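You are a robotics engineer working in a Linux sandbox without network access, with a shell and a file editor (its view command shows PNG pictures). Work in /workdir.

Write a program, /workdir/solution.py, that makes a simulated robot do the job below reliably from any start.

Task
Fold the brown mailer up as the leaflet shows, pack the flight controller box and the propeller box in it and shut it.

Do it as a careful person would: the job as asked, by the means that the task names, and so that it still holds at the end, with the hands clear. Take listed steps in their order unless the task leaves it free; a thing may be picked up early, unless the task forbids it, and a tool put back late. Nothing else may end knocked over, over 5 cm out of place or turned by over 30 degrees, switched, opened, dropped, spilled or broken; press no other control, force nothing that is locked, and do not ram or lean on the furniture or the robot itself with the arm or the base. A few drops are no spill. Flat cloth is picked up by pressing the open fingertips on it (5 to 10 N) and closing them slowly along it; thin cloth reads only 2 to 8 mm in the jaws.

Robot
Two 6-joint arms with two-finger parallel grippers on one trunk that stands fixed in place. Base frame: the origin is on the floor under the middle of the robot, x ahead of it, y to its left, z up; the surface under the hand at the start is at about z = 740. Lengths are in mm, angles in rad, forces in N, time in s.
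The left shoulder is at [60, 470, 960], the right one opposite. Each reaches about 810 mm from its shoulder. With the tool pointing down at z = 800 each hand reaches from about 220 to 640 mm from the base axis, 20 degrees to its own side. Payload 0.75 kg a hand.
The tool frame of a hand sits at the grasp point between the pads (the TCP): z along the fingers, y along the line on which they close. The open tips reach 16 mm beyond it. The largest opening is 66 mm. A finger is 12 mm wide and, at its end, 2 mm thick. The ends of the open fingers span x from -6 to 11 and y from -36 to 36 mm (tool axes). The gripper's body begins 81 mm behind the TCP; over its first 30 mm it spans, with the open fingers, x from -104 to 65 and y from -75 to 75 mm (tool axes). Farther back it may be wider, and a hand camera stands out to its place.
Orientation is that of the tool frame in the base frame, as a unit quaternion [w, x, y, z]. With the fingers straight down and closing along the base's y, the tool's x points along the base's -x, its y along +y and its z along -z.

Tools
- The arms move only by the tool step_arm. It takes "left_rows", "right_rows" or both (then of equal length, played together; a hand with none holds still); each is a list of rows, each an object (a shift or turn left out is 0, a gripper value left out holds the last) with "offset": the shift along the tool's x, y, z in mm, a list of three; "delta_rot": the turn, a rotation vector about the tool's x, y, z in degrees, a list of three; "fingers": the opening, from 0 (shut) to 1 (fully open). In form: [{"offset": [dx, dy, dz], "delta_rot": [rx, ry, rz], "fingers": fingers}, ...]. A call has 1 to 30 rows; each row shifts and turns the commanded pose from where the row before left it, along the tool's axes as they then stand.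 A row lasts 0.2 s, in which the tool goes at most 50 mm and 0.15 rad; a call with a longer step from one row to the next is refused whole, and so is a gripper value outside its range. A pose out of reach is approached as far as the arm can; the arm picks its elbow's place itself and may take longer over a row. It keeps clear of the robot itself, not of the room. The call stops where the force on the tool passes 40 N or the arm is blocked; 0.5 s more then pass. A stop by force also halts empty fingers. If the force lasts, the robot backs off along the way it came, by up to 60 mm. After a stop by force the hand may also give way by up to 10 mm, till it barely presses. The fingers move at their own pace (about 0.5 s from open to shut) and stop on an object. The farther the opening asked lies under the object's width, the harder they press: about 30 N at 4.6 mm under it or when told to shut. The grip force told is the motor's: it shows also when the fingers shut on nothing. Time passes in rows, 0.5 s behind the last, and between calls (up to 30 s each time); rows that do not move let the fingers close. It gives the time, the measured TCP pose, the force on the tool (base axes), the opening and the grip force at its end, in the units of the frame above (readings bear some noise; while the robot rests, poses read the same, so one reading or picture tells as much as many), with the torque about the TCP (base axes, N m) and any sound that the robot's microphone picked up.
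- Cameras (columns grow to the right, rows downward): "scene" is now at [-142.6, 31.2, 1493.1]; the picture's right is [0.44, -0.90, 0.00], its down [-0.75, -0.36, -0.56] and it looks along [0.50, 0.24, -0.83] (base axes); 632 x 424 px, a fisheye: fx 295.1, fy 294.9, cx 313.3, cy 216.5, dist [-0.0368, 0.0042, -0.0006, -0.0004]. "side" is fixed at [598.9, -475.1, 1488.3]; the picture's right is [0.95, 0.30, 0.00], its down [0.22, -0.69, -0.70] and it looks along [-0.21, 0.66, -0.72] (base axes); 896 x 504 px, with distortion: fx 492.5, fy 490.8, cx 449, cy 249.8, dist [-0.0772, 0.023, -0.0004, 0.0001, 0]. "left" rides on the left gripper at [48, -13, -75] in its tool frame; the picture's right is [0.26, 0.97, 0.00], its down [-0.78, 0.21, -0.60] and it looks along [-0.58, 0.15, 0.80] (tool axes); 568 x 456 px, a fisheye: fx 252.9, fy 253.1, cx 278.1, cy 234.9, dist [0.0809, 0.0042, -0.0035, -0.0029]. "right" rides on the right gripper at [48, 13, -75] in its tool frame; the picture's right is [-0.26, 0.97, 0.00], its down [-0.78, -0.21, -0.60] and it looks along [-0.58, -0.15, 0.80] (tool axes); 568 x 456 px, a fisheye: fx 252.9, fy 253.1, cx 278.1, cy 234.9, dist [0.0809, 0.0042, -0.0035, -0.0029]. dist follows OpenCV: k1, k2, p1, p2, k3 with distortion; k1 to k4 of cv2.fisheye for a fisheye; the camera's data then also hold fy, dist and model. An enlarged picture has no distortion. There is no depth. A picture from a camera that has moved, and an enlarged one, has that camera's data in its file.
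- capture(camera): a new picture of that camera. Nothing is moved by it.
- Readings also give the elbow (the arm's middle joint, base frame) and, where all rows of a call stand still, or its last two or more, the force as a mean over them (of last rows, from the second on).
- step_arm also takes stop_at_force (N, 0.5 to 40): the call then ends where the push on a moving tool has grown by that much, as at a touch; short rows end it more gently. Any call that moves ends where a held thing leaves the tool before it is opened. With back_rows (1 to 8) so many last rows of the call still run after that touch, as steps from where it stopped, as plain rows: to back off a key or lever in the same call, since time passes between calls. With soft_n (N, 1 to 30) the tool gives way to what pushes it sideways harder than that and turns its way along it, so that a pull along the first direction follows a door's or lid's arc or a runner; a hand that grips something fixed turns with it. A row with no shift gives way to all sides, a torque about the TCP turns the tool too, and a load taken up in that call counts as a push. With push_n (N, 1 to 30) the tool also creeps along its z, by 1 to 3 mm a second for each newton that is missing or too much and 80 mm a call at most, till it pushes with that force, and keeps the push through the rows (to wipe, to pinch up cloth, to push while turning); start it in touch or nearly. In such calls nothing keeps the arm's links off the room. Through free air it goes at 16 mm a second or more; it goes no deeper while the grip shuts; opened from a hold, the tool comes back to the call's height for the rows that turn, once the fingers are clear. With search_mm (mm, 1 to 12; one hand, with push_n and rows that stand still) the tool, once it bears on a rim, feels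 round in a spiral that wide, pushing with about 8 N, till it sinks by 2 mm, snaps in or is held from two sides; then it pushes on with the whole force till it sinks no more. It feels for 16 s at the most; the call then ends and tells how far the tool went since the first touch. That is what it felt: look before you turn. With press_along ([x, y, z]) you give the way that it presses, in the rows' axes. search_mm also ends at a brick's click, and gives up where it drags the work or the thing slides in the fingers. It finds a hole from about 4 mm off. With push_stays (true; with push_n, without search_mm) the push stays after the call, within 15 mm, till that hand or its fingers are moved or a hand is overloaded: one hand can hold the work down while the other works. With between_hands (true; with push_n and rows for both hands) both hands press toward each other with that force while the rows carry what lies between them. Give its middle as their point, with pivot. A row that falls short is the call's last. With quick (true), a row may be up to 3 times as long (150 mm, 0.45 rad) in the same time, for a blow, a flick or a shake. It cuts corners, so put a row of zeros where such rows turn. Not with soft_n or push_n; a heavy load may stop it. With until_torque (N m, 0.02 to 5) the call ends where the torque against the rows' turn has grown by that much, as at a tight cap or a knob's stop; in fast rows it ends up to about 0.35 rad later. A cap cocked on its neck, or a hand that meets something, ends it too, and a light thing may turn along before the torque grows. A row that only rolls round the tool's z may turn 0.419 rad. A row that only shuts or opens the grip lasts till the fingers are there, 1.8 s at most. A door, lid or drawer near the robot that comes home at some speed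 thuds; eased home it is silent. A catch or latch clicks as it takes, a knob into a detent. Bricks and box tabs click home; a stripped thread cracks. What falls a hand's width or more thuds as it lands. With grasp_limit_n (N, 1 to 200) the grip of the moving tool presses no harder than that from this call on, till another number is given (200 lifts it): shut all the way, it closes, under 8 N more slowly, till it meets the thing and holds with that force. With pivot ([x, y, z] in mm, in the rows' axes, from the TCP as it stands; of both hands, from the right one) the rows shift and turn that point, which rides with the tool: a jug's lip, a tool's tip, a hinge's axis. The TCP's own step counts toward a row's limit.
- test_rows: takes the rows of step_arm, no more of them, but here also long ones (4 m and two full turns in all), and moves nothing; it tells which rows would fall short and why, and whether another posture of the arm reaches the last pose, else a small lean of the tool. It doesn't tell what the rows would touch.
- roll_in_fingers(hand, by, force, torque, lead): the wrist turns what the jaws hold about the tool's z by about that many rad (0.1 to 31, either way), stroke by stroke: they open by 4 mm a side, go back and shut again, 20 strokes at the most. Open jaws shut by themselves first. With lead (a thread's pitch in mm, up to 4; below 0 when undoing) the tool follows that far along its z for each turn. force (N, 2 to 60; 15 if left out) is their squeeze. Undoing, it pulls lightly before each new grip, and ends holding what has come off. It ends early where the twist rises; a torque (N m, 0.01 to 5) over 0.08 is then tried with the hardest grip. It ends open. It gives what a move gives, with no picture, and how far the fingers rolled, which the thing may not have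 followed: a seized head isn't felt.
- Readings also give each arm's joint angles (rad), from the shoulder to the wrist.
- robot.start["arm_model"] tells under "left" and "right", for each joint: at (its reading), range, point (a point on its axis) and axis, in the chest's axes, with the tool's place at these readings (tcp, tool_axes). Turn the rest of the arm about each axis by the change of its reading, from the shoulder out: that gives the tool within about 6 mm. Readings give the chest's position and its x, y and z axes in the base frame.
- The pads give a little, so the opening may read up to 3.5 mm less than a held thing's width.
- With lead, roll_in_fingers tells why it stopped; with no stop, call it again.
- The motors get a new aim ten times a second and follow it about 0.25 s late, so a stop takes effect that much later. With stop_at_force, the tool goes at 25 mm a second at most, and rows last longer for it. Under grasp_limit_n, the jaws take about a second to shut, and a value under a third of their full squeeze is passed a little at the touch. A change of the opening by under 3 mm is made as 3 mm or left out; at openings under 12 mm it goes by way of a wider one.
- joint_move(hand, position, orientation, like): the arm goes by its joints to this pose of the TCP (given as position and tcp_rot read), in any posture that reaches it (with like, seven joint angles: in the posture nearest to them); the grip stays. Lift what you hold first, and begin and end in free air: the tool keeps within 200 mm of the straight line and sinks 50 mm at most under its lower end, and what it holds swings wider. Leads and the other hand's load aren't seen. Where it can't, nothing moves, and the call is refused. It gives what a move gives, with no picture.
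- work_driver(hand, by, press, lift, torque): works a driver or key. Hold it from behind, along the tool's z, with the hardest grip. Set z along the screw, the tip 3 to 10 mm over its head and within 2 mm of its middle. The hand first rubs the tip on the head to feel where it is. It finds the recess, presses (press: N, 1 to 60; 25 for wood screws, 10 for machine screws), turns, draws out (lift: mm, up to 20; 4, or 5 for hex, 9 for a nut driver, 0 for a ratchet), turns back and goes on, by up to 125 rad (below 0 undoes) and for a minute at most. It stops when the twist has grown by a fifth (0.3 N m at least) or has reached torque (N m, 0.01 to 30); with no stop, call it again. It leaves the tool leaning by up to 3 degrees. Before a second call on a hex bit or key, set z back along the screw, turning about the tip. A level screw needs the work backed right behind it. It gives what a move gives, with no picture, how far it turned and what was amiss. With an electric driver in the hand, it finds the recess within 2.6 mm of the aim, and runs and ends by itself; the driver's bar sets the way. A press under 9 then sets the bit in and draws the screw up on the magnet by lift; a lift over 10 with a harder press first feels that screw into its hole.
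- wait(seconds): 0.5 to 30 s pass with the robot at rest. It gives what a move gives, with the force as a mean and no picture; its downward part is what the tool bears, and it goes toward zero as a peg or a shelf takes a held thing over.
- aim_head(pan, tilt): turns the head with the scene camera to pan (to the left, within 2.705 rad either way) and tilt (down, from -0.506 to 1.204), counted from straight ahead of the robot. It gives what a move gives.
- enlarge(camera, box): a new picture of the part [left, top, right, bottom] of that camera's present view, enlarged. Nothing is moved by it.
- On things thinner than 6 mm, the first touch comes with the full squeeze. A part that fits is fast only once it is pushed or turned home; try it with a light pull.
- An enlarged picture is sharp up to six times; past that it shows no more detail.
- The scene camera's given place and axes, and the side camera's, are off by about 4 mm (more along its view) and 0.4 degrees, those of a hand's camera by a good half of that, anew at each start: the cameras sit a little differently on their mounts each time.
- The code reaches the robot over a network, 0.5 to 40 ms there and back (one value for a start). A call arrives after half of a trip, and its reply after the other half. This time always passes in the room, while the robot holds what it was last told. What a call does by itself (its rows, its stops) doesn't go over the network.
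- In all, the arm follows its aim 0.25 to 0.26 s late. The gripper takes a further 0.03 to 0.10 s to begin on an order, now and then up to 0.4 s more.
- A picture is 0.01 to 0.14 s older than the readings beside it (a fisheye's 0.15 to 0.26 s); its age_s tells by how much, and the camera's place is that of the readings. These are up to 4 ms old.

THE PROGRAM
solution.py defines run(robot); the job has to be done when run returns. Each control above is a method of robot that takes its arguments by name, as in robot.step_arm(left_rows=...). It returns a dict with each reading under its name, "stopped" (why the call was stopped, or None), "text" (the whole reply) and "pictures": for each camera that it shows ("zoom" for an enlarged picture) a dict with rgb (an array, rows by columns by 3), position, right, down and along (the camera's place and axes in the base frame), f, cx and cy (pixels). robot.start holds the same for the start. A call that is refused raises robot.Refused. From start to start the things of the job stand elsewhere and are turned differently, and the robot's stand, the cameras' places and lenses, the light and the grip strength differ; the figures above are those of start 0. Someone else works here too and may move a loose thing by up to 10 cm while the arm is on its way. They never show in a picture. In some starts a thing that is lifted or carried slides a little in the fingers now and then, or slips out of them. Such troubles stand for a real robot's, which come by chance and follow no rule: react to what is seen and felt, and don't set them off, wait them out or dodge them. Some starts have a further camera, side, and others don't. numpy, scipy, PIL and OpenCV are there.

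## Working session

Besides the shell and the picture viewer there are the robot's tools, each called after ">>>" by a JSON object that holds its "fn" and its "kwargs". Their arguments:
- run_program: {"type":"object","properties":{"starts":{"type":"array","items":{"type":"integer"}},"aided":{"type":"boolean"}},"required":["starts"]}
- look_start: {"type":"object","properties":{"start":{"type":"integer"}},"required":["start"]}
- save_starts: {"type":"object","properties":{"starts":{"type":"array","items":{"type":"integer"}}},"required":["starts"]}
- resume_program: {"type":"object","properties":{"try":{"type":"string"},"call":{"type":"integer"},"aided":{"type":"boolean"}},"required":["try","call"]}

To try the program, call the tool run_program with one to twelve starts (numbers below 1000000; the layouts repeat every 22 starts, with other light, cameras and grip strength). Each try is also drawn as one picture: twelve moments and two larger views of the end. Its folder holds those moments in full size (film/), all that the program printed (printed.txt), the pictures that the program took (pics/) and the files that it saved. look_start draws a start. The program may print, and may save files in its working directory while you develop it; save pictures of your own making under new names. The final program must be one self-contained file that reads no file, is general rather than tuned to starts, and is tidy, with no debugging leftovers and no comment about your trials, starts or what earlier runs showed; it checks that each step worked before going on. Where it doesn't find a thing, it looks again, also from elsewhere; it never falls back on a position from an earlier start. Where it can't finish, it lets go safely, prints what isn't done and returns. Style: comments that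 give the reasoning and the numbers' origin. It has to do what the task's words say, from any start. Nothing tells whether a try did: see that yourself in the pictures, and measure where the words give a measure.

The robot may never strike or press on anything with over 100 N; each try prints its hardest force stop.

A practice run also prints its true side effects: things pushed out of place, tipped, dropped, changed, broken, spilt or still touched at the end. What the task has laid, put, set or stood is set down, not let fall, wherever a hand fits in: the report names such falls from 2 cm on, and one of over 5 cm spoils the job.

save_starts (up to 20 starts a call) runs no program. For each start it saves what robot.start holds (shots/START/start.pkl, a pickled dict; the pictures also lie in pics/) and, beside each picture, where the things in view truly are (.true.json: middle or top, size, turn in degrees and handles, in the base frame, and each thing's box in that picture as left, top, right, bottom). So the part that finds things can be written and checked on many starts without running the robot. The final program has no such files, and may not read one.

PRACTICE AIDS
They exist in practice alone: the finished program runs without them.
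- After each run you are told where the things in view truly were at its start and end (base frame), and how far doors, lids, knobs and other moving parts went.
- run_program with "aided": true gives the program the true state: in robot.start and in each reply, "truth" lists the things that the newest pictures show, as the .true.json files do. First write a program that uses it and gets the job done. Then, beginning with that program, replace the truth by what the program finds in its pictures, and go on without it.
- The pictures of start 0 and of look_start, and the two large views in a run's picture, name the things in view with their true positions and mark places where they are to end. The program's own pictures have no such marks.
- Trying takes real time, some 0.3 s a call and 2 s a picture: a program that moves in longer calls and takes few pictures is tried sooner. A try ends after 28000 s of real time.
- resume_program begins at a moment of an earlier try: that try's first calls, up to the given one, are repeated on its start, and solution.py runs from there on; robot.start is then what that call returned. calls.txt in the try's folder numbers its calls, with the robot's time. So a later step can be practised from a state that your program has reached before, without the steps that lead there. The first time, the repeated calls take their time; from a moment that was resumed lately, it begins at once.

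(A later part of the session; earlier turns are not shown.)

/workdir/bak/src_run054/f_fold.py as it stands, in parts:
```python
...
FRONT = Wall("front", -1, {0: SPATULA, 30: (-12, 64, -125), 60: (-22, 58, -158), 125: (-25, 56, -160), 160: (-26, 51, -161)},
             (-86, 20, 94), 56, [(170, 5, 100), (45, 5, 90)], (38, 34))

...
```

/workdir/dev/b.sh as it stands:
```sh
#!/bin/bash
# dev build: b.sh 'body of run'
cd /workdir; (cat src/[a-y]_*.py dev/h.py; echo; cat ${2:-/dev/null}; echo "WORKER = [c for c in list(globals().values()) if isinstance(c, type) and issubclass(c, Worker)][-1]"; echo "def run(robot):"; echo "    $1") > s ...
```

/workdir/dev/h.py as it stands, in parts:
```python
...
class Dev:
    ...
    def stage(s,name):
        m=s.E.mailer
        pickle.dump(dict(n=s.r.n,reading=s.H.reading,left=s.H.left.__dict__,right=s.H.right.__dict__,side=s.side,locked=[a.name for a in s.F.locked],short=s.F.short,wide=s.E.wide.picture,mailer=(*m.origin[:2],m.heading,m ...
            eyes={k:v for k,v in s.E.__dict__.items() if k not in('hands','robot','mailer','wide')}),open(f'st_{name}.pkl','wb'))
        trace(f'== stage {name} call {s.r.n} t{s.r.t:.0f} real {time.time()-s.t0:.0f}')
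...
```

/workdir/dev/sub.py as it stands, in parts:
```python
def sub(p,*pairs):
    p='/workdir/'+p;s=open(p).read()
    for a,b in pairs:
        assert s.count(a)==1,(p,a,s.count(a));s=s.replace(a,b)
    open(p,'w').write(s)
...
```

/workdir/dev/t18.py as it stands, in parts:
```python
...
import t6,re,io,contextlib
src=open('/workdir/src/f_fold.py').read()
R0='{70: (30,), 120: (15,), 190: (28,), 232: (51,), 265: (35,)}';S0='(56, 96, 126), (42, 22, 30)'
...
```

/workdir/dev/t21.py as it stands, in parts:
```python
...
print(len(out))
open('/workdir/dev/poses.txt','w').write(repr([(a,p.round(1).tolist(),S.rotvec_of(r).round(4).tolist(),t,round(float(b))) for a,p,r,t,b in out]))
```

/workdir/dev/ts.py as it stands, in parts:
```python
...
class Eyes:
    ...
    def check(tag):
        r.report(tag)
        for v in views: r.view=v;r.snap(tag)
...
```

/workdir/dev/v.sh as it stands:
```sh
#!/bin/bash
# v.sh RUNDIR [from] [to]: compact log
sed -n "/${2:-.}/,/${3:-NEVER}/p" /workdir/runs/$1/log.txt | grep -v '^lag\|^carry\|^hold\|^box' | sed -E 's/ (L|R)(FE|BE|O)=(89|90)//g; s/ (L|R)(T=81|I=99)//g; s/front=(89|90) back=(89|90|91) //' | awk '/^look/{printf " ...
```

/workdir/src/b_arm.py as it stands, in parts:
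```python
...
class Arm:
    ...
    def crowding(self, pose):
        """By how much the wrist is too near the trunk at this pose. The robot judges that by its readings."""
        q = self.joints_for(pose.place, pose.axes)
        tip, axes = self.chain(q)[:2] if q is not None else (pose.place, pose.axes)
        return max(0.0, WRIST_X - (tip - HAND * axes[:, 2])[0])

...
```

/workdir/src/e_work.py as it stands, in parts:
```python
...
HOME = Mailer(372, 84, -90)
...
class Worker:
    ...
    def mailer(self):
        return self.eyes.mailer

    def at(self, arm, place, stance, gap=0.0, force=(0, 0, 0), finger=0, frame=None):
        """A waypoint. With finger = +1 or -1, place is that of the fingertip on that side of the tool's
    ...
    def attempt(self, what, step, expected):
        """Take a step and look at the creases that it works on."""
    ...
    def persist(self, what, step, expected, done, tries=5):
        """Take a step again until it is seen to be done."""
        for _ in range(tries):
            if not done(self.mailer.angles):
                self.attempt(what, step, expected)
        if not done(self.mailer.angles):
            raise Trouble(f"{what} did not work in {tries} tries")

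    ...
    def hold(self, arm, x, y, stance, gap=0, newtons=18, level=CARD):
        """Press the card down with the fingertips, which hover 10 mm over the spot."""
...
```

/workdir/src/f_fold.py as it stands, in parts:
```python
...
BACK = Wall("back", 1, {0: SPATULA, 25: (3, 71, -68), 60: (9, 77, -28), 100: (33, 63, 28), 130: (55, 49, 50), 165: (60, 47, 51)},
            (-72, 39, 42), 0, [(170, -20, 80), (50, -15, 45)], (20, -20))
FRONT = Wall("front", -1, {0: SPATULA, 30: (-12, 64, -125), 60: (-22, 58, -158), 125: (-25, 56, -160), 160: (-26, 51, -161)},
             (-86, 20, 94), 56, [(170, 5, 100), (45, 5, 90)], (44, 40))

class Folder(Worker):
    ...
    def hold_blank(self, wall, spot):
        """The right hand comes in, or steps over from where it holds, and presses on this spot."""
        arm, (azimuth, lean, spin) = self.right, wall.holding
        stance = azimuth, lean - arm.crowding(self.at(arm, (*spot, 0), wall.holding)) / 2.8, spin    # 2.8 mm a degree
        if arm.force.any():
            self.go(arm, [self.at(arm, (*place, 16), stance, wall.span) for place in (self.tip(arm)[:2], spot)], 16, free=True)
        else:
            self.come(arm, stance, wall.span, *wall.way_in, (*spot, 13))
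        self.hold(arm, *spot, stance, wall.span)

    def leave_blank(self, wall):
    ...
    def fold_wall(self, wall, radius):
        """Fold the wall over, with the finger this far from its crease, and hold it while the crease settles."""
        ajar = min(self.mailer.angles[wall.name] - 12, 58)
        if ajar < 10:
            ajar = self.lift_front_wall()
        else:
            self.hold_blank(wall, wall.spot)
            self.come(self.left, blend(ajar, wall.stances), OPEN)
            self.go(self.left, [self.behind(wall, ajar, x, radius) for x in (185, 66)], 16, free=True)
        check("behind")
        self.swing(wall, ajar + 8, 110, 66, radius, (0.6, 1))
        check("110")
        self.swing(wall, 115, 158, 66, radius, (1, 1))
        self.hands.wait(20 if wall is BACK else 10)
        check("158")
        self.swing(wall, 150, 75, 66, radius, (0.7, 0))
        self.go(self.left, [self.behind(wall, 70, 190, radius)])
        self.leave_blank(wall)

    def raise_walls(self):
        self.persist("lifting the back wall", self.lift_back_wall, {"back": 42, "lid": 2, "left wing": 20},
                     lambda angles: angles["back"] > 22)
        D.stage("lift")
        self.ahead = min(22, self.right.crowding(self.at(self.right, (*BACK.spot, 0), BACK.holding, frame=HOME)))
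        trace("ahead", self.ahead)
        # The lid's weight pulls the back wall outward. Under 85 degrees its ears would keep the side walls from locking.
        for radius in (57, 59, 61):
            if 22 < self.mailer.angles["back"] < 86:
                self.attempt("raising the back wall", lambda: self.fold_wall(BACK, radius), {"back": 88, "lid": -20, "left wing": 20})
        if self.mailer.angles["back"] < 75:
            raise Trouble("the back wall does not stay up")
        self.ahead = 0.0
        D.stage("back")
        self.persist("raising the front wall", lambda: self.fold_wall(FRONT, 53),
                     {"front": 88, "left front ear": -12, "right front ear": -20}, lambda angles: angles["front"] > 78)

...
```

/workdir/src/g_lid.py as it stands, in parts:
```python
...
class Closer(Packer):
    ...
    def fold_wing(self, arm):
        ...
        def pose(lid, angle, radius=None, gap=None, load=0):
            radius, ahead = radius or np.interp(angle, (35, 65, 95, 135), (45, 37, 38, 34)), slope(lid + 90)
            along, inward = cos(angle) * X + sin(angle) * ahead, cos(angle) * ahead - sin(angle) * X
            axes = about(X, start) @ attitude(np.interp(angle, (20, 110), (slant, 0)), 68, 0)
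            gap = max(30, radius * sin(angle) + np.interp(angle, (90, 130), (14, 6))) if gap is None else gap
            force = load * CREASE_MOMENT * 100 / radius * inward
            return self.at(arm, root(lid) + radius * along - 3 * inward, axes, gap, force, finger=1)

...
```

```bash
cd /workdir && dev/v.sh 054_start10 'lifting the back' 'folding the right ears' 220; for d in runs/054_start* runs/052_start* runs/050_start*; do echo -n "$(basename $d): "; sed -n '/-- raising the back/,/-- folding the right ears/p' $d/log.txt | grep -a -E "^ +true|SNAG" | grep -oE "SNAG|(front|back|LBE|LFE)=-?[0-9]+" | tr '\n' ' '; echo; done | cut -c1-200
```

```text
-- lifting the back wall
align [ 1.4 -0.4  0. ] 0.05
edge 0.38 [-0.7  1.6  0.8]
look 0.76 [371.5  85. ] -90.89 LW=17  || true M[367.0, 83.0] -91.0 LW=17
[in] M[367.0, 82.0, 741.0] y-92.0 t0 back=6 lid=2 LW=25  | l [ 64 184 42] e[7 4 0] F[ 3 -5 0] g66 | r [22 -9 4] e[1 0 0] F[-4 1 21] g0
[96] M[367.0, 82.0, 741.0] y-92.0 t0 back=92 lid=7 LW=18  | l [ 89 17 128] e[0 1 1] F[-1 6 -2] g66 | r [22 -9 4] e[ 1 -0 0] F[-5 3 20] g0
look 0.7 [370.7  81.8] -91.75 back=42 lid=-3 LW=5  || true M[366.0, 80.0] -92.0 
== stage lift call 104 t186 real 274
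ahead 8.92
-- raising the back wall
align [10.2  2.2  0. ] 1.75
look 0.73 [382.4  86.1] -90.51 back=40 lid=-4 LW=7  || true M[378.0, 85.0] -90.0 
align [-1.5 -2.1  0. ] 0.51
[behind] M[381.0, 92.0, 741.0] y-91.0 t0 back=38 LBE=9 LW=18  | l [59 94 54] e[0 0 0] F[ 3 -4 2] g66 | r [ 18 -22  4] e[-0 0 -0] F[ 2 -0 21] g0
[110] M[379.0, 92.0, 741.0] y-90.0 t0 back=108 lid=-2 LW=4  | l [84 16 56] e[-2 3 -1] F[-1 3 -2] g66 | r [ 18 -23  3] e[-1 -1 -0] F[ 3 -0 20] g0
[158] M[379.0, 93.0, 741.0] y-90.0 t0 back=158 lid=-55 LBE=-68 LW=-23 RBE=-68  | l [ 91 -10 29] e[-1 6 2] F[-2 7 16] g66 | r [ 18 -23  3] e[-1 -1 -0] F[ 1 1 21] g0
look 0.59 [383.   94.1] -89.9 back=90 lid=-27  || true M[379.0, 93.0] -90.0 LBE=-26 RBE=-34
== stage back call 132 t264 real 377
-- raising the front wall
align [-11.  -10.1   0. ] -0.1
look 0.61 [375.9  83.2] -89.8 back=89 lid=-27  || true M[372.0, 81.0] -90.0 
align [-3.9  0.8  0. ] -0.2
edge 0.36 [ 2.  -0.9  0.2]
look 0.57 [375.2  83.2] -89.76 back=89 lid=-28 LFE=3  || true M[372.0, 81.0] -90.0 back=88 lid=-27 LFE=4 RBE=-34
edge 0.75 [-2.3 -2.4 -0.1]
look 0.6 [375.5  82.6] -89.5 back=89 lid=-28 LFE=20  || true M[371.0, 81.0] -90.0 back=88 lid=-27 LFE=20 RBE=-34
[75] M[371.0, 80.0, 741.0] y-89.0 t0 front=79 back=88 lid=-27 LFE=22 LBE=-26 RBE=-34  | l [ 82 -41 65] e[ 5 -0 -7] F[ 2 -5 -7] g66 | r [38 -1 3] e[ 1 -0 0] F[-0 3 19] g56
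[behind] M[371.0, 79.0, 741.0] y-89.0 t0 front=20 back=87 lid=-27 LFE=22 LBE=-26 RBE=-34  | l [ 52 -105  38] e[-1 0 1] F[ 1 -2 2] g66 | r [41 33 3] e[ 0 -0 -0] F[-7 5 18] g55
[110] M[372.0, 80.0, 743.0] y-90.0 t1 front=113 back=86 lid=-27 LFE=14 LBE=-26 LO=-4 LT=3 RBE=-34  | l [ 66 -18 67] e[1 1 0] F[ 5 -9 8] g54 | r [41 34 4] e[0 0 1] F[-2 3 20] g56
  STOP call 180 stopped in row 6 (right hand): the force on the tool passed its limit at 40 N (the readings are from after the stop); the commanded pose is now the measured one
SNAG stopped in row 6 (right hand): the force on the tool passed its limit at 40 N (the readings are from after the stop); the commanded pose is now the measured one
[snag] M[377.0, 81.0, 741.0] y-93.0 t0 front=134 back=85 lid=-27 LBE=-26 RBE=-34  | l [ 61 -15 36] e[0 0 0] F[-3 1 -0] g31 | r [42 35 3] e[0 0 0] F[-1 1 2] g56
look 0.59 [398.9  84.8] -103.36 front=68 back=84 lid=-27  || true M[395.0, 84.0] -103.0 
-- raising the front wall
align [-26.9  -0.8   0. ] 13.36
look 0.59 [375.9  89.9] -90.17 front=68 back=81 lid=-27  || true M[372.0, 88.0] -90.0 
align [-3.9 -5.9  0. ] 0.17
[behind] M[373.0, 89.0, 741.0] y-90.0 t0 front=69 back=81 lid=-27 LFE=2 LBE=-26 RBE=-34  | l [ 61 -59 65] e[0 0 0] F[ 1 -1 2] g66 | r [40 32 3] e[ 0 0 -0] F[-5 4 20] g56
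[110] M[373.0, 89.0, 741.0] y-90.0 t0 front=116 back=81 lid=-27 LFE=2 LBE=-26 LW=-3 RBE=-34  | l [ 67 -13 68] e[2 5 1] F[ 1 -4 3] g54 | r [40 33 3] e[ 0 0 -0] F[-4 2 18] g56
  STOP call 212 stopped in row 6 (right hand): the force on the tool passed its limit at 40 N (the readings are from after the stop); the commanded pose is now the measured one
SNAG stopped in row 6 (right hand): the force on the tool passed its limit at 40 N (the readings are from after the stop); the commanded pose is now the measured one
[snag] M[375.0, 89.0, 741.0] y-92.0 t0 front=138 back=81 lid=-27 LFE=-11 LBE=-26 RFE=-9 RBE=-34  | l [ 58 -17 34] e[0 0 0] F[-1 1 2] g30 | r [40 33 3] e[0 0 0] F[-1 -1 3] g56
look 0.64 [395.8  93.3] -102.01 front=73 back=81 lid=-27 LFE=-3  || true M[392.0, 92.0] -102.0 LFE=-3
-- raising the front wall
align [-23.8  -9.3   0. ] 12.01
look 0.65 [376.1  88.3] -90.86 front=73 back=81 lid=-27 LFE=-3  || true M[372.0, 87.0] -91.0 LFE=-3
align [-4.1 -4.3  0. ] 0.86
[behind] M[372.0, 87.0, 741.0] y-91.0 t0 front=74 back=80 lid=-27 LFE=-3 LBE=-26 RBE=-34  | l [ 60 -59 63] e[0 0 0] F[ 2 -2 3] g66 | r [39 31 3] e[ 0 0 -0] F[-1 2 20] g55
[110] M[372.0, 87.0, 741.0] y-91.0 t0 front=117 back=80 lid=-27 LFE=-3 LBE=-26 LW=-3 RBE=-34  | l [ 69 -12 68] e[5 7 2] F[ 1 -5 3] g54 | r [39 31 3] e[ 0 0 -0] F[-2 0 21] g55
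[158] M[375.0, 87.0, 741.0] y-93.0 t0 front=151 back=81 lid=-27 LFE=-39 LBE=-26 RFE=-43 RBE=-34  | l [ 55 -12 28] e[-10 -17 -2] F[ 1 -12 19] g29 | r [40 31 3] e[ 0 1 -0] F[ 0 1 19] g56
look 0.62 [378.8  88.5] -92.68 front=89 back=82 lid=-28 LFE=-15 RFE=-23  || true M[375.0, 87.0] -93.0 LFE=-15 RFE=-22 RBE=-34
== stage raise_walls call 251 t516 real 718
-- folding the right ears in
054_start10: LBE=-26 back=88 LFE=4 back=88 LFE=20 SNAG SNAG LFE=-3 LFE=-3 LFE=-15 
054_start11: LBE=-32 back=91 LFE=15 LFE=-15 
054_start17: LBE=-31 back=90 LFE=18 LFE=-14 
054_start23: LBE=-30 back=90 LFE=18 LFE=-15 
054_start33: LBE=-32 back=90 LFE=16 LFE=-14 
054_start36: LBE=-31 back=90 LFE=16 LFE=-16 
054_start38: LBE=-33 back=91 LFE=19 LFE=-13 
054_start41: LBE=-34 back=92 LFE=18 LFE=-15 
054_start42: LBE=-17 LBE=-34 back=89 LFE=16 SNAG LFE=-18 
054_start47: LBE=-32 back=90 LFE=16 LFE=-14 
054_start56: LBE=-31 back=90 LFE=5 back=90 LFE=22 LFE=-12 
054_start6: LBE=-27 back=86 LFE=17 LFE=-16 
052_start10: LBE=-32 back=90 LFE=17 LFE=-12 
052_start11: SNAG SNAG SNAG 
052_start15: LBE=-32 back=91 LFE=19 LFE=-18 
052_start17: back=78 SNAG SNAG back=76 LFE=17 LFE=-14 
052_start18: LBE=-8 LBE=-33 back=89 LFE=17 LFE=-14 
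052_start2: LBE=-33 back=90 LFE=18 LFE=-14 
052_start21: LBE=-30 back=90 LFE=17 LFE=-13 
052_start27: LBE=-33 back=91 LFE=18 LFE=-15 
052_start31: LBE=-33 back=90 LFE=18 SNAG LFE=-3 LFE=-3 LFE=-17 
052_start4: LBE=-33 back=91 LFE=18 LFE=-17 
052_start6: LBE=-33 back=91 LFE=18 LFE=-13 
052_start8: LBE=-11 LBE=-32 back=89 LFE=19 LFE=-13 
050_start0: LBE=-30 back=92 LFE=17 LFE=-15 
050_start1: LBE=-16 LBE=-34 back=90 LFE=18 LFE=-14 
050_start12: LBE=-32 back=91 LFE=18 LFE=-15 
050_start13: LBE=-30 back=89 LFE=17 SNAG LFE=-14 
050_start14: LBE=-19 back=90 LFE=18 LFE=-13 
050_start16: LBE=-31 back=91 LFE=17 LFE=-15 
050_start19: LBE=-32 back=90 LFE=18 LFE=-14 
050_start20: LBE=-32 back=90 LFE=17 LFE=-16 
050_start3: LBE=-21 back=87 LFE=16 LFE=-14 
050_start5: LBE=-33 back=91 LFE=18 LFE=-16 
050_start7: LBE=-33 back=91 LFE=17 LFE=-15 
050_start9: LBE=-26 LBE=-35 back=89 LFE=17 LFE=-18 
```

```bash
cd /workdir && for d in runs/054_start* runs/052_start* runs/050_start*; do echo -n "$(basename $d): "; sed -n '/-- raising the front/,/-- folding the right ears/p' $d/log.txt | grep -a -E "^\[158\]|STOP|^look" | sed -E 's/^\[158\].* y(-[0-9.]+) .*front=([0-9]+).*\| l (\[[^]]*\]) e(\[[^]]*\]) F(\[[^]]*\]).*\| r (\[[^]]*\]) e\[[^]]*\] F(\[[^]]*\]).*/{\1 \2 l\3 F\5 r\6 F\7}/; s/^ *STOP.*row ([0-9]+) \((left|right).*/STOP\1\2/; s/^look.*front=([0-9]+).*/->\1/; s/^look.*//' | tr '\n' ' '; echo; done | tr -s ' ' | cut -c1-200
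```

```text
054_start10: STOP6right ->68 ->68 STOP6right ->73 ->73 {-93.0 151 l[ 55 -12 28] F[ 1 -12 19] r[40 31 3] F[ 0 1 19]} ->89 
054_start11: {-93.0 149 l[62 -7 27] F[ 2 -9 17] r[40 35 1] F[-1 3 19]} ->87 
054_start17: {-93.0 149 l[56 -9 28] F[-1 -6 16] r[38 35 4] F[-4 4 21]} ->87 
054_start23: {-93.0 150 l[66 -4 27] F[ 6 -9 21] r[44 36 3] F[-2 2 19]} ->88 
054_start33: {-93.0 150 l[66 -1 29] F[ 9 -12 24] r[42 34 1] F[-1 2 20]} ->88 
054_start36: {-95.0 150 l[65 -2 29] F[ 8 -11 24] r[44 34 1] F[-4 3 18]} ->88 
054_start38: {-93.0 149 l[ 53 -11 28] F[-2 -8 15] r[40 35 1] F[-3 2 19]} ->87 
054_start41: {-93.0 150 l[56 -9 28] F[-0 -8 17] r[39 36 2] F[-1 1 19]} ->88 
054_start42: STOP6right ->69 ->69 ->69 ->69 {-93.0 150 l[ 53 -15 27] F[ 1 -11 19] r[41 33 3] F[-4 2 18]} ->88 
054_start47: {-95.0 150 l[66 -4 29] F[ 8 -12 24] r[43 33 0] F[-4 5 18]} ->88 
054_start56: {-94.0 150 l[60 -8 27] F[ 3 -9 20] r[41 35 1] F[-4 4 20]} ->88 
054_start6: {-93.0 150 l[ 54 -10 28] F[-2 -7 17] r[39 34 3] F[-4 5 19]} ->88 
052_start10: {-90.0 149 l[ 60 -10 29] F[-1 -8 16] r[38 35 3] F[-4 3 22]} ->87 
052_start11: 
052_start15: {-91.0 150 l[ 54 -11 28] F[-1 -9 17] r[39 37 3] F[-3 3 18]} ->88 
052_start17: {-90.0 149 l[63 -9 28] F[ 5 -11 19] r[40 36 4] F[-3 4 20]} ->87 
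052_start18: {-92.0 150 l[66 -6 29] F[ 11 -13 26] r[42 35 3] F[-4 4 19]} ->88 
052_start2: {-93.0 150 l[66 -3 29] F[ 8 -11 22] r[42 35 2] F[-0 2 19]} ->88 
052_start21: {-94.0 150 l[65 -4 28] F[ 9 -12 24] r[41 33 2] F[-2 4 20]} ->88 
052_start27: {-92.0 150 l[ 54 -12 28] F[-2 -8 16] r[41 34 3] F[-0 1 16]} ->88 
052_start31: STOP6left ->73 ->73 {-92.0 151 l[ 54 -15 27] F[ 2 -13 23] r[39 30 2] F[-0 2 19]} ->89 
052_start4: {-92.0 150 l[ 54 -10 28] F[-0 -8 17] r[41 35 1] F[-5 4 18]} ->88 
052_start6: {-93.0 150 l[63 -6 28] F[ 8 -12 24] r[44 36 3] F[-3 3 20]} ->88 
052_start8: {-91.0 150 l[66 -7 29] F[ 10 -13 27] r[42 36 0] F[-2 3 19]} ->88 
050_start0: {-92.0 150 l[57 -8 27] F[ 1 -7 15] r[39 34 3] F[-3 4 19]} ->87 
050_start1: {-92.0 150 l[67 -3 29] F[ 10 -14 25] r[42 36 3] F[-1 2 19]} ->88 
050_start12: {-93.0 150 l[61 -8 28] F[ 4 -11 19] r[42 36 2] F[-4 3 19]} ->88 
050_start13: STOP6left ->73 ->72 {-93.0 150 l[ 63 -10 28] F[ 9 -15 24] r[41 32 1] F[-4 3 20]} ->88 
050_start14: {-94.0 150 l[65 -4 29] F[ 9 -14 26] r[44 34 0] F[-1 2 19]} ->88 
050_start16: {-94.0 150 l[64 -5 29] F[ 9 -12 26] r[42 35 2] F[-4 4 19]} ->88 
050_start19: {-94.0 150 l[65 -7 27] F[ 8 -12 22] r[43 35 2] F[-4 3 17]} ->88 
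050_start20: {-93.0 150 l[63 -7 28] F[ 7 -12 23] r[40 33 3] F[-3 4 20]} ->88 
050_start3: {-93.0 150 l[67 -3 29] F[ 9 -11 24] r[43 35 0] F[-3 4 20]} ->88 
050_start5: {-92.0 150 l[ 54 -10 28] F[-0 -9 22] r[41 34 3] F[-4 4 18]} ->88 
050_start7: {-95.0 150 l[60 -8 27] F[ 4 -10 20] r[42 34 2] F[-4 3 18]} ->88 
050_start9: {-91.0 150 l[ 53 -14 29] F[ -0 -11 19] r[39 35 2] F[-2 5 18]} ->89 
```

```bash
cd /workdir && cat dev/sub.py && sed -n 1,200p dev/h.py
```

```text
def sub(p,*pairs):
    p='/workdir/'+p;s=open(p).read()
    for a,b in pairs:
        assert s.count(a)==1,(p,a,s.count(a));s=s.replace(a,b)
    open(p,'w').write(s)
def between(p,a,b,new):
    p='/workdir/'+p;s=open(p).read();i=s.index(a);j=s.index(b,i) if b else len(s);open(p,'w').write(s[:i]+new+s[j:])

# ---- dev harness ----
import threading, os, pickle, time, traceback, builtins
np.set_printoptions(precision=1, suppress=True, linewidth=200)
def trace(*a):
    with open('log.txt','a') as f: builtins.print(*[round(float(x),2) if isinstance(x,(float,np.floating)) else x for x in a],file=f)
SHORT={'front wall':'front','back wall':'back','outer wall':'outer','wall top':'top','inner wall':'inner','lid wing':'wing','tuck flap':'flap','lid flap':'flap'}
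def ab(n): return ''.join(w[0] for w in n.split()).upper() if ' ' in n else n
class Proxy:
    def __init__(s,r,n): s.r=r;s.n=n;s.start=r.start;s.Refused=r.Refused;s.things=[];s.t=0
    def __getattr__(s,name):
        f=getattr(s.r,name)
        def call(**k):
            s.n+=1;r=f(**k);t=r.get('truth');s.t=r.get('time_s',s.t)
            if t and r.get('pictures'): s.things=t['things'] if isinstance(t,dict) else t
            if r.get('stopped'): trace('  STOP call',s.n,r['stopped'])
            if name=='step_arm' and any(w in r.get('text','') for w in('short','reach','meet','could not')): trace('  SHORT call',s.n,[l[:300] for l in r['text'].split('\n') if any(w in l for w in('short','reach','meet','could not'))])
            if 'click' in r.get('text','') or 'thud' in r.get('text',''): trace('  SOUND call',s.n,[l for l in r['text'].split('\n') if 'click' in l or 'thud' in l])
            return r
        return call
    def truth(s):
        ang={};M=None;other={}
        for x in s.things:
            n=x['name']
            if n=='brown mailer': M=x
            elif 'now' in x and n.startswith('brown'):
                n=n[13:]
                for a,b in SHORT.items(): n=n.replace(a,b)
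                ang[n]=x['now']
            elif n.endswith(' box'): other[n]=x
        return M,ang,other
class Dev:
    def __init__(s,robot,watch,state=None):
        global check,D
        t=threading.Timer(watch,lambda:os._exit(3));t.daemon=True;t.start();D=s;s.k=0;s.t0=time.time()
        st=pickle.load(open(state,'rb')) if state else None
        s.r=Proxy(robot,st['n'] if st else 0);check=s.check;s.side='side' in robot.start.get('pictures',{}) or bool(st and st['side'])
        s.H=Hands.__new__(Hands)
        if st:
            s.H.robot,s.H.reading,s.H.clicks=s.r,st['reading'],0
            for h in('left','right'):
                a=Arm.__new__(Arm);a.__dict__.update(st[h]);setattr(s.H,h,a)
            s.E=Eyes.__new__(Eyes);s.E.__dict__.update(st['eyes']);s.E.hands,s.E.robot=s.H,s.r;s.E.mailer=Mailer(*st['mailer']);s.E.wide=View(st['wide'])
            if 'shades' not in st['eyes']:
                s.E.wide.locate(s.E.setup);w,k=(im[95:190,60:250] for im in warmth_map(s.E.wide));s.E.shades=np.percentile(w[k],[25,93]);s.E.mailer.angles=dict.fromkeys(CREASES,0.)
        else:
            s.H=Hands(s.r);s.E=Eyes(s.H)
        if st: s.E.mailer.angles={c:a if abs(a)>2.5 or c in('lid',) and st['mailer'][3]['back']>5 else 0. for c,a in s.E.mailer.angles.items()}
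        s.F=WORKER(s.H,s.E)
        if st:
            s.E.__dict__.setdefault('fixed',set());s.F.locked=[getattr(s.H,n) for n in st.get('locked',[])];s.F.short=st.get('short',0.)
    def save(s,tag,v):
        m=s.E.mailer;pickle.dump(dict(pic=v.picture,place=v.place,axes=v.axes,q=v.q,read_tool=v.read_tool,arm=v.arm and v.arm.name,setup=s.E.setup,shades=s.E.shades,est=(*m.origin[:2],m.heading,dict(m.angles)),fixed=s.E.fixed,truth=s.r.truth()),open(f'{tag}{s.r.n:04d}.pkl','wb'))
    def stage(s,name):
        m=s.E.mailer
        pickle.dump(dict(n=s.r.n,reading=s.H.reading,left=s.H.left.__dict__,right=s.H.right.__dict__,side=s.side,locked=[a.name for a in s.F.locked],short=s.F.short,wide=s.E.wide.picture,mailer=(*m.origin[:2],m.heading,m.angles),
            eyes={k:v for k,v in s.E.__dict__.items() if k not in('hands','robot','mailer','wide')}),open(f'st_{name}.pkl','wb'))
        trace(f'== stage {name} call {s.r.n} t{s.r.t:.0f} real {time.time()-s.t0:.0f}')
    def check(s,tag,half=190,z=40,side=False):
        v=s.E.head_view(s.E.mailer.origin+s.E.mailer.axes@vec(0,20,z),half);M,ang,other=s.r.truth();ims=[v.picture['rgb']]
        if side and s.side:
            if not hasattr(s,'sv'): s.sv=s.r.capture(camera='side')['pictures']['side']
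            w=View(s.sv);w.locate(np.zeros(30));p=s.E.mailer.origin+z*Z;c=w.project(p);k=half*s.sv['f']/np.linalg.norm(p-w.place)
            ims.append(s.r.enlarge(camera='side',box=[int(x) for x in np.r_[np.clip(c-k,0,[896,504]),np.clip(c+k,0,[896,504])]])['pictures']['zoom']['rgb'])
            M2,a2,o2=s.r.truth();M=M or M2;ang=a2|ang;other=o2|other
        for im in ims:
            im=cv2.resize(np.ascontiguousarray(im[...,::-1]),(420,420),interpolation=cv2.INTER_AREA);cv2.putText(im,tag,(4,16),0,.55,(0,255,255),1,cv2.LINE_AA);cv2.imwrite(f'chk{s.k:03d}.png',im);s.k+=1
        pickle.dump(dict(pic=v.picture,setup=s.E.setup,shades=s.E.shades,fixed=s.E.fixed,est=(*s.E.mailer.origin[:2],s.E.mailer.heading,s.E.mailer.angles),M=M,ang=ang,other=other,tag=tag,reading={k:x for k,x in s.H.reading.items() if k!='truth'}),open(f'obs{s.r.n:04d}.pkl','wb'))
        s.ang=ang;s.M=M
        trace(f'[{tag}]',M and f"M{M['centre']} y{M['yaw']} t{M['tilt']}",' '.join(f'{ab(n)}={ang[n]:.0f}' for n in CREASES if abs(ang.get(n,0))>1.5 and not(n[-3:] in('ear','ter','top','ner') and abs(ang[n]-(81 if n[-1]=='p' else 99 if n[-3:]=='ner' else 90))<1.6)),s.tips())
    def told(s):
        M,ang,other=s.r.truth()
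        return f"\n      true M{M['centre'][:2]} {M['yaw']} "+' '.join(f'{ab(n)}={ang[n]:.0f}' for n in CREASES if abs(ang.get(n,0))>2.5) if M else ''
    def tips(s):
        out=''
        for a in s.F.arms:
            p=s.F.tip(a);want=s.E.mailer.local(a.true_pose(a.q)[0])*vec(a.side,1,1)
            if p[0]<300: out+=f" | {a.name[0]} {p.round(0)} e{(p-want).round(0)} F{(s.E.mailer.axes.T@np.array(s.H.reading[a.name+'_contact_force'])*vec(a.side,1,1)).round(0)} g{s.H.gap(a):.0f}"
        return out.replace('.','').replace('  ',' ')
    def do(s,*steps):
        try:
            for f in steps:
                (getattr(s.F,f) if isinstance(f,str) else f)();s.stage(f if isinstance(f,str) else f.__name__)
        except Exception:
            trace(traceback.format_exc(limit=-4));s.check('ERR')

def probe(arm,*poses):
    rows=[];p0,r0=arm.command
    for P in poses:
        q=arm.joints_for(P.place,P.axes)
        if q is None: return 'no IK'
        p,r=arm.chain(q)[:2];rows.append({'offset':(r0.T@(p-TIP*r[:,2]-p0+TIP*r0[:,2])).tolist(),'delta_rot':np.degrees(rotvec_of(r0.T@r)).tolist()});p0,r0=p,r
    return D.r.r.test_rows(**{arm.name+'_rows':rows})['text']

def angle(name):
    v=D.E.head_view(D.E.mailer.origin+D.E.mailer.axes@(PANELS[name].pivot*1.3+vec(0,PANELS[name].outline[:,1].mean(),0)),60);return D.r.truth()[1].get(name)

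def keep(rgb):
    cv2.imwrite(f'chk{D.k:03d}.png',cv2.resize(np.ascontiguousarray(rgb[...,::-1]),(420,420),interpolation=cv2.INTER_AREA));D.k+=1
```

```bash
cd /workdir && cat dev/feas.py dev/t30.py
```

```text
"""reach margins of every step as the mailer's pose varies"""
from ts import S,np,types
import sys,pickle,traceback
S.trace=S.check=S.keep=lambda *a,**k:None;S.D=types.SimpleNamespace(stage=lambda n:0)
st=pickle.load(open('/workdir/shots/0/start.pkl','rb'))
class H(S.Hands):
    def __init__(s):
        s.reading=st;s.clicks=0;s.left,s.right=S.Arm('left',st),S.Arm('right',st);s.rec=[];s.now={};s.g={}
    def where(s,a): return s.now[a]
    def gap(s,a): return s.g.get(a,66)
    def grip(s,a): return 10
    def wait(s,t): pass
    def move(s,paths,*a,**k):
        fr=[f for f in traceback.extract_stack()[:-1] if '/src/' in f.filename]
        tag=' '.join(f'{f.name}:{f.lineno}' for f in fr if f.name not in('go','<lambda>','persist'))
        for arm,path in paths.items():
            for i,p in enumerate(path):
                if 'go_away' not in tag: s.rec.append((arm,p.place,p.axes,tag+f'#{i}'))
                s.now[arm]=(p.place,p.axes);q=arm.solve(p.place,p.axes);arm.force=p.force
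                if q is not None: arm.q=q
                if p.gap is not None: s.g[arm]=p.gap
        s.clicks+=2
def record(step,ang,pose=(372,84,-90)):
    h=H();E=types.SimpleNamespace(mailer=S.Mailer(*pose,ang),hand_view=lambda a:None,fix=lambda a:0,see=lambda *a:0)
    def look(ex=None,view=None,within=180): E.mailer.angles|={k:v for k,v in (ex or {}).items() if k!='lid' or within<100}
    E.look=look;F=[c for c in S.__dict__.values() if isinstance(c,type) and issubclass(c,S.Worker)][-1](h,E);F.go_away(*F.arms)
    step(F);m=S.Mailer(*pose)
    return [(a,m.local(p),m.axes.T@r,t) for a,p,r,t in h.rec]
def margins(rec,pose):
    m=S.Mailer(*pose);best={'joint':(9,''),'body':(999,''),'reach':(999,'')}
    for a,p,r,t in rec:
        p,r=m.origin+m.axes@p,m.axes@r;w=p-S.HAND*r[:,2];q=a.solve(p,r)
        if q is None: j=(-1,a.name[0]+' far')
        else:
            d=np.minimum(q-S.JOINT_RANGE[:,0],S.JOINT_RANGE[:,1]-q);j=(d.min(),f'{a.name[0]}{d.argmin()}')
        low=p[0]+np.minimum(S.BULK[:,0]*r[0],S.BULK[:,1]*r[0]).sum(axis=1).min()
        b=min(w[0]-212+max(0,w[2]-950),low-190+max(0,p[2]-800))
        for k,v in(('joint',(j[0],j[1]+' '+t)),('body',(b,a.name[0]+' '+t))):
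            if v[0]<best[k][0]: best[k]=v
    return best
walls={'back':85,'front':88,'lid':-25,'left wing':18}
ears=walls|{f'{s} {e} ear':92 for s in('left','right') for e in('front','back')}
def tray(lid,**k): return ears|{f'{s} {p}':a for s in('left','right') for p,a in(('outer',90),('top',80),('inner',100))}|{'back':90,'lid':lid}|k
STEPS={'lift':(lambda F:F.lift_back_wall(),{}),'back':(lambda F:F.fold_wall(S.BACK,57),{'back':42}),'back2':(lambda F:F.fold_wall(S.BACK,61),{'back':82}),'front':(lambda F:F.fold_wall(S.FRONT,53),{'back':85,'lid':-25}),
 'earsL':(lambda F:F.fold_ears_on(F.left),walls),'earsR':(lambda F:F.fold_ears_on(F.right),walls|{'front':74,'back':70}),
 'rollL':(lambda F:F.roll_side(F.left),ears),'rollR':(lambda F:F.roll_side(F.right),ears)}
for lid in(-36,-17,5):
    STEPS[f'lidL{lid}']=(lambda F:F.fold_lid_parts_on(F.left),tray(lid))
    STEPS[f'lidR{lid}']=(lambda F:F.fold_lid_parts_on(F.right),tray(lid,flap=70))
    STEPS[f'tuck{lid}']=(lambda F:F.tuck(),tray(lid,flap=70))
def pack(F,arm):
    b=F.boxes[arm];b.place=S.vec(*b.parking[:2],740);b.match=lambda v,m,*a:(0,m,0);F.holds=lambda a:True;F.glance=lambda *a:False
    F.go(arm,[F.at(arm,(240,100,S.LOW),(-90,14,90))]);F.hands.rec.clear();F.take_to_tray(arm)
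STEPS['packR']=(lambda F:pack(F,F.right),tray(-25));STEPS['packL']=(lambda F:pack(F,F.left),tray(-25))
STEPS['reR']=(lambda F:F.roll_side(F.right),ears|{'right outer':52,'right top':34,'right inner':70});STEPS['reL']=(lambda F:F.roll_side(F.left),ears|{'left outer':52,'left top':34,'left inner':70})
STEPS['drag']=(lambda F:F.drag(F.left,S.vec(0,0,0),0),tray(-25))
import os
YS=eval(os.environ.get('YS','72,84,96'))
if __name__=='__main__':
  for name in [n for n in STEPS if not sys.argv[1:] or any(n.startswith(a) for a in sys.argv[1:])]:
    rec=record(*STEPS[name]);rec=[r for i,r in enumerate(rec) if i==0 or np.abs(r[1]-rec[i-1][1]).max()+100*np.abs(r[2]-rec[i-1][2]).max()>.5]
    print('==',name,len(rec));seen={}
    for x in eval(os.environ.get("XS","358,372,385")):
        print(f'x{x}',end=' ')
        for y in YS:
            for h in(-96,-90,-84):
                b=margins(rec,(x,y,h));print(f'{b["joint"][0]*100:3.0f}/{b["body"][0]:3.0f}',end=' ')
                if b['joint'][0]<.04: seen[b['joint'][1]]=seen.get(b['joint'][1],0)+1
                if b['body'][0]<-15: seen['B'+b['body'][1]]=seen.get('B'+b['body'][1],0)+1
            print('|',end='')
        print()
    for k,v in seen.items(): print('    ',v,k)
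from ts import *
import sys
for name,ang,ajars in(('back',{'back':84,'lid':-28,'left back ear':-45,'right back ear':-45},(58,42,36,30)),('back',{'back':86,'lid':-20,'left back ear':-45,'right back ear':-45},(36,30)),('front',{'back':87,'lid':-28,'front':82,'left front ear':-18},(58,48))):
  for ajar in ajars:
    wall=S.BACK if name=='back' else S.FRONT;radius=59 if name=='back' else 53
    r,H,F=setup(pose=(380,84,-90),quiet=True,angles=ang,views=((-90,25),(180,20)));print('==',name,ajar)
    for n in('lid','flap'): r.m.dof_armature[r.m.joint(n).dofadr[0]]=5e-5
    r.rest[r.rest>80]+=5 if name=='back' else 0
    F.go_away(*F.arms);F.eyes.look()
    def f():
        F.come(F.left,S.blend(ajar,wall.stances),S.OPEN);F.go(F.left,[F.behind(wall,ajar,x,radius) for x in(185,66)],16,free=True);S.check('behind')
        F.swing(wall,ajar+8,110,66,radius,(0.6,1));S.check('110')
    attempt(r,f)
```

```bash
cd /workdir && cat > /tmp/e1.py <<'EOF'
import sys; sys.path.insert(0,'/workdir/dev')
from sub import sub
sub('src/f_fold.py',
 ('(45, 5, 90)], (44, 40))','(45, 5, 90)], (38, 34))'),
 ('''        self.hold(arm, *spot, stance, wall.span)
''','''        self.hold(arm, *spot, stance, wall.span, newtons=18 if wall is BACK else 22)
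'''),
 ('''        ajar = min(self.mailer.angles[wall.name] - 12, 58)
''','''        # A wall that is folded a second time has its ear bent back, and the finger has to pass behind that.
        ajar = min(self.mailer.angles[wall.name] - 12, 43 if wall is BACK else 58)
'''),
 ('if 22 < self.mailer.angles["back"] < 86:','if 22 < self.mailer.angles["back"] < 85:'),
 ('lambda angles: angles["front"] > 78)','lambda angles: angles["front"] > 82)'),
)
sub('src/g_lid.py',
 ('np.interp(angle, (90, 130), (14, 6))) if gap is None else gap','np.interp(angle, (60, 90, 105, 130), (14, 24, 24, 6))) if gap is None else gap'),
)
EOF
python3 /tmp/e1.py && cd dev && XS=360,373,386 YS=55,68,81 python3 feas.py lid 2>&1 | cut -c1-160 | head -60
```

```text
== lidL-36 75
x360  27/-24  32/-21  34/-18 | 25/-24  27/-21  29/-18 | 19/-24  22/-21  25/-18 |
x373  23/-11  30/ -8  32/ -5 | 23/-11  25/ -8  27/ -5 | 17/-11  20/ -8  22/ -5 |
x386  17/  2  28/  5  29/  8 | 17/  2  23/  5  25/  8 | 14/  2  17/  5  20/  8 |
     9 Br fold_lid_parts_on:97 hold_tray:29 come:63#3
== lidR-36 51
x360  38/-18  28/-21  16/-24 | 36/-18  27/-21  14/-24 | 35/-18  25/-21  12/-24 |
x373  35/ -5  25/ -8  12/-11 | 33/ -5  23/ -8  10/-11 | 32/ -5  21/ -8   7/-11 |
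x386  32/  8  21/  5   7/  2 | 30/  8  19/  5   4/  2 | 29/  8  18/  5   2/  2 |
     9 Bl fold_lid_parts_on:97 hold_tray:29 come:63#3
     1 r1 fold_lid_parts_on:102 fold_wing:75 come_aloft:18#4
== lidL-17 75
x360  29/-24  32/-21  34/-18 | 25/-24  27/-21  29/-18 | 19/-24  22/-21  25/-18 |
x373  27/-11  30/ -8  32/ -5 | 23/-11  25/ -8  27/ -5 | 17/-11  20/ -8  22/ -5 |
x386  25/  2  28/  5  29/  8 | 20/  2  23/  5  25/  8 | 14/  2  17/  5  20/  8 |
     9 Br fold_lid_parts_on:97 hold_tray:29 come:63#3
== lidR-17 51
x360  44/-18  36/-21  25/-24 | 42/-18  34/-21  23/-24 | 38/-18  33/-21  21/-24 |
x373  42/ -5  32/ -8  21/-11 | 40/ -5  31/ -8  19/-11 | 35/ -5  29/ -8  17/-11 |
x386  39/  8  29/  5  16/  2 | 37/  8  27/  5  14/  2 | 32/  8  26/  5  12/  2 |
     9 Bl fold_lid_parts_on:97 hold_tray:29 come:63#3
== lidL5 75
x360  29/-24  32/-21  23/-18 | 25/-24  27/-21  23/-18 | 19/-24  22/-21  22/-18 |
x373  27/-11  30/ -8  28/ -5 | 23/-11  25/ -8  27/ -5 | 17/-11  20/ -8  22/ -5 |
x386  25/  2  28/  5  29/  8 | 20/  2  23/  5  25/  8 | 14/  2  17/  5  20/  8 |
     9 Br fold_lid_parts_on:97 hold_tray:29 come:63#3
== lidR5 51
x360  38/-18  45/-21  35/-24 | 39/-18  43/-21  33/-24 | 38/-18  42/-21  31/-24 |
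x373  42/ -5  42/ -8  31/-11 | 40/ -5  40/ -8  29/-11 | 35/ -5  38/ -8  27/-11 |
x386  41/  8  38/  5  27/  2 | 37/  8  37/  5  25/  2 | 32/  8  35/  5  23/  2 |
     9 Bl fold_lid_parts_on:97 hold_tray:29 come:63#3
```

```bash
cd /workdir && for s in 11 17 23 33 36 38; do echo "== $s"; sed -n '/-- folding the flap and the right wing/,/== stage/p' runs/054_start$s/log.txt | grep -aE '^wing|^\[w' | sed -E 's/ (L|R)(FE|BE|O)=(89|90)//g; s/front=(89|90) back=(89|90|91) //' | cut -c1-200; done | head -70
```

```text
== 11
wing -18.04 10.92 45.19
wing -10.97 22.47 43.23
wing -9.5 37.54 40.31
wing -7.82 57.2 38.45
wing -14.73 81.13 41.14
wing -20.07 100.53 39.14
[w90] M[379.0, 65.0, 741.0] y-91.0 t0 lid=-24 RW=97  | l [ 37 -10 21] e[ 1 -2 -0] F[-3 1 16] g0 | r [ 78 61 121] e[-1 2 2] F[ 5 -5 2] g48
[w140] M[379.0, 65.0, 741.0] y-91.0 t0 lid=-32 flap=68 RW=128  | l [ 37 -10 21] e[ 1 -2 -0] F[-1 1 16] g0 | r [ 62 79 120] e[4 5 1] F[ 4 -5 2] g30
[wing] M[379.0, 65.0, 741.0] y-91.0 t0 LW=97  | l [ 38 -10 21] e[ 2 -2 -0] F[-1 1 16] g0 | r [199 77 122] e[0 0 0] F[-1 4 -3] g54
== 17
wing 3.02 4.85 42.88
wing 16.27 9.29 42.11
wing 18.47 26.23 42.73
wing 16.41 40.41 40.55
wing 15.05 48.91 34.94
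wing 14.97 57.57 31.24
wing 12.95 80.53 33.98
wing 3.41 100.32 41.02
[w90] M[371.0, 68.0, 741.0] y-90.0 t0 RW=99  | l [36 -8 20] e[ 2 -1 -0] F[-1 1 17] g0 | r [ 78 36 113] e[-1 2 3] F[ 2 1 -3] g48
[w140] M[370.0, 68.0, 741.0] y-90.0 t0 lid=-8 flap=70 RW=127  | l [36 -8 20] e[ 2 -1 -0] F[-2 0 17] g0 | r [ 64 55 123] e[6 4 2] F[ 5 -4 3] g30
[wing] M[370.0, 68.0, 741.0] y-90.0 t0 lid=-4 LW=97  | l [36 -8 20] e[ 2 -1 -0] F[-0 -0 19] g0 | r [196 51 117] e[0 0 0] F[-2 4 -4] g54
== 23
wing -14.55 9.7 43.19
wing -5.67 19.3 43.71
wing -2.68 36.34 43.07
wing -1.48 50.93 35.94
wing -1.17 68.28 32.48
wing -5.1 89.75 37.45
[w90] M[372.0, 72.0, 741.0] y-89.0 t0 RW=89  | l [37 -9 20] e[ 2 -2 -0] F[-1 1 17] g0 | r [ 85 47 116] e[-2 1 2] F[ 4 -3 2] g50
[w140] M[372.0, 72.0, 741.0] y-89.0 t0 lid=-22 flap=66 RW=124  | l [38 -9 21] e[ 2 -2 -0] F[-2 1 16] g0 | r [ 65 67 122] e[7 8 2] F[ 6 -4 2] g30
[wing] M[372.0, 72.0, 741.0] y-89.0 t0 lid=-19 LW=97  | l [38 -9 20] e[ 3 -2 -0] F[-1 1 17] g0 | r [199 58 118] e[0 0 0] F[-2 4 -3] g54
== 33
wing -18.84 10.14 43.94
wing -11.22 22.18 43.3
wing -9.79 39.56 39.74
wing -8.07 59.44 34.65
wing -10.81 82.88 37.61
wing -19.39 103.81 41.35
[w90] M[380.0, 66.0, 741.0] y-90.0 t0 lid=-24 RW=99  | l [ 37 -10 21] e[ 1 -1 -0] F[-1 0 18] g0 | r [ 75 59 121] e[-2 3 3] F[ 4 -5 2] g48
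[w140] M[380.0, 66.0, 741.0] y-90.0 t0 lid=-33 flap=69 RW=128  | l [ 37 -10 21] e[ 1 -1 -1] F[-2 1 18] g0 | r [ 61 79 121] e[3 6 1] F[ 6 -4 2] g30
[wing] M[380.0, 66.0, 741.0] y-90.0 t0 lid=-29 LW=96  | l [ 37 -11 21] e[ 1 -1 -0] F[-0 1 16] g0 | r [197 76 121] e[0 0 0] F[-2 3 -3] g54
== 36
wing 0.5 7.4 40.41
wing 9.96 15.01 41.94
wing 14.32 34.85 42.38
wing 14.65 58.79 40.99
wing 14.29 73.64 30.6
wing 6.16 97.74 42.33
[w90] M[371.0, 81.0, 741.0] y-93.0 t0 RW=94  | l [38 -8 21] e[ 1 -0 -0] F[-1 0 18] g0 | r [ 79 32 112] e[-3 -0 5] F[ 4 -2 1] g50
[w140] M[371.0, 81.0, 741.0] y-93.0 t0 lid=-6 flap=68 RW=131  | l [38 -8 21] e[ 1 -0 -0] F[-1 1 17] g0 | r [ 60 52 122] e[2 5 2] F[ 4 -4 2] g30
[wing] M[371.0, 81.0, 741.0] y-93.0 t0 lid=-4 LW=97  | l [38 -8 21] e[ 1 -0 -0] F[-0 0 18] g0 | r [194 47 117] e[0 0 0] F[-2 4 -2] g54
== 38
wing -17.54 7.73 44.29
wing -9.11 17.69 43.42
wing -4.75 35.01 42.9
wing -3.77 55.48 37.38
wing -11.68 82.55 43.99
wing -18.85 103.51 40.86
[w90] M[376.0, 66.0, 741.0] y-90.0 t0 lid=-21 RW=101  | l [ 36 -10 21] e[ 1 -0 -0] F[-1 2 18] g0 | r [ 76 57 119] e[-2 1 0] F[ 5 -4 2] g47
[w140] M[376.0, 66.0, 741.0] y-90.0 t0 lid=-31 flap=71 RW=128  | l [ 36 -10 21] e[ 1 -0 -0] F[-1 1 18] g0 | r [ 62 76 118] e[ 4 3 -2] F[ 5 -5 2] g30
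[wing] M[376.0, 66.0, 741.0] y-90.0 t0 lid=-26 LW=98  | l [ 37 -10 21] e[ 1 -0 -0] F[ 1 1 18] g0 | r [197 72 119] e[0 0 0] F[-2 4 -4] g54
```

```bash
cd /workdir && cat > dev/p21.py <<'EOF'
class T(Closer):
    def walls2(self):
        self.persist("lifting the back wall", self.lift_back_wall, {"back": 42, "lid": 2, "left wing": 20},
                     lambda angles: angles["back"] > 22)
        self.ahead = min(22, self.right.crowding(self.at(self.right, (*BACK.spot, 0), BACK.holding, frame=HOME)))
        for radius in (57, 59):
            self.attempt("raising the back wall", lambda: self.fold_wall(BACK, radius), {"back": 88, "lid": -20, "left wing": 20})
            check("rest")
        self.ahead = 0.0
        D.stage("back")
        self.persist("raising the front wall", lambda: self.fold_wall(FRONT, 53),
                     {"front": 88, "left front ear": -12, "right front ear": -20}, lambda angles: angles["front"] > 82)
EOF
dev/b.sh "Dev(robot,3300).do('survey','make_room','walls2','fold_ears')" dev/p21.py
```

```text
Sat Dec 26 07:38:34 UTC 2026
```

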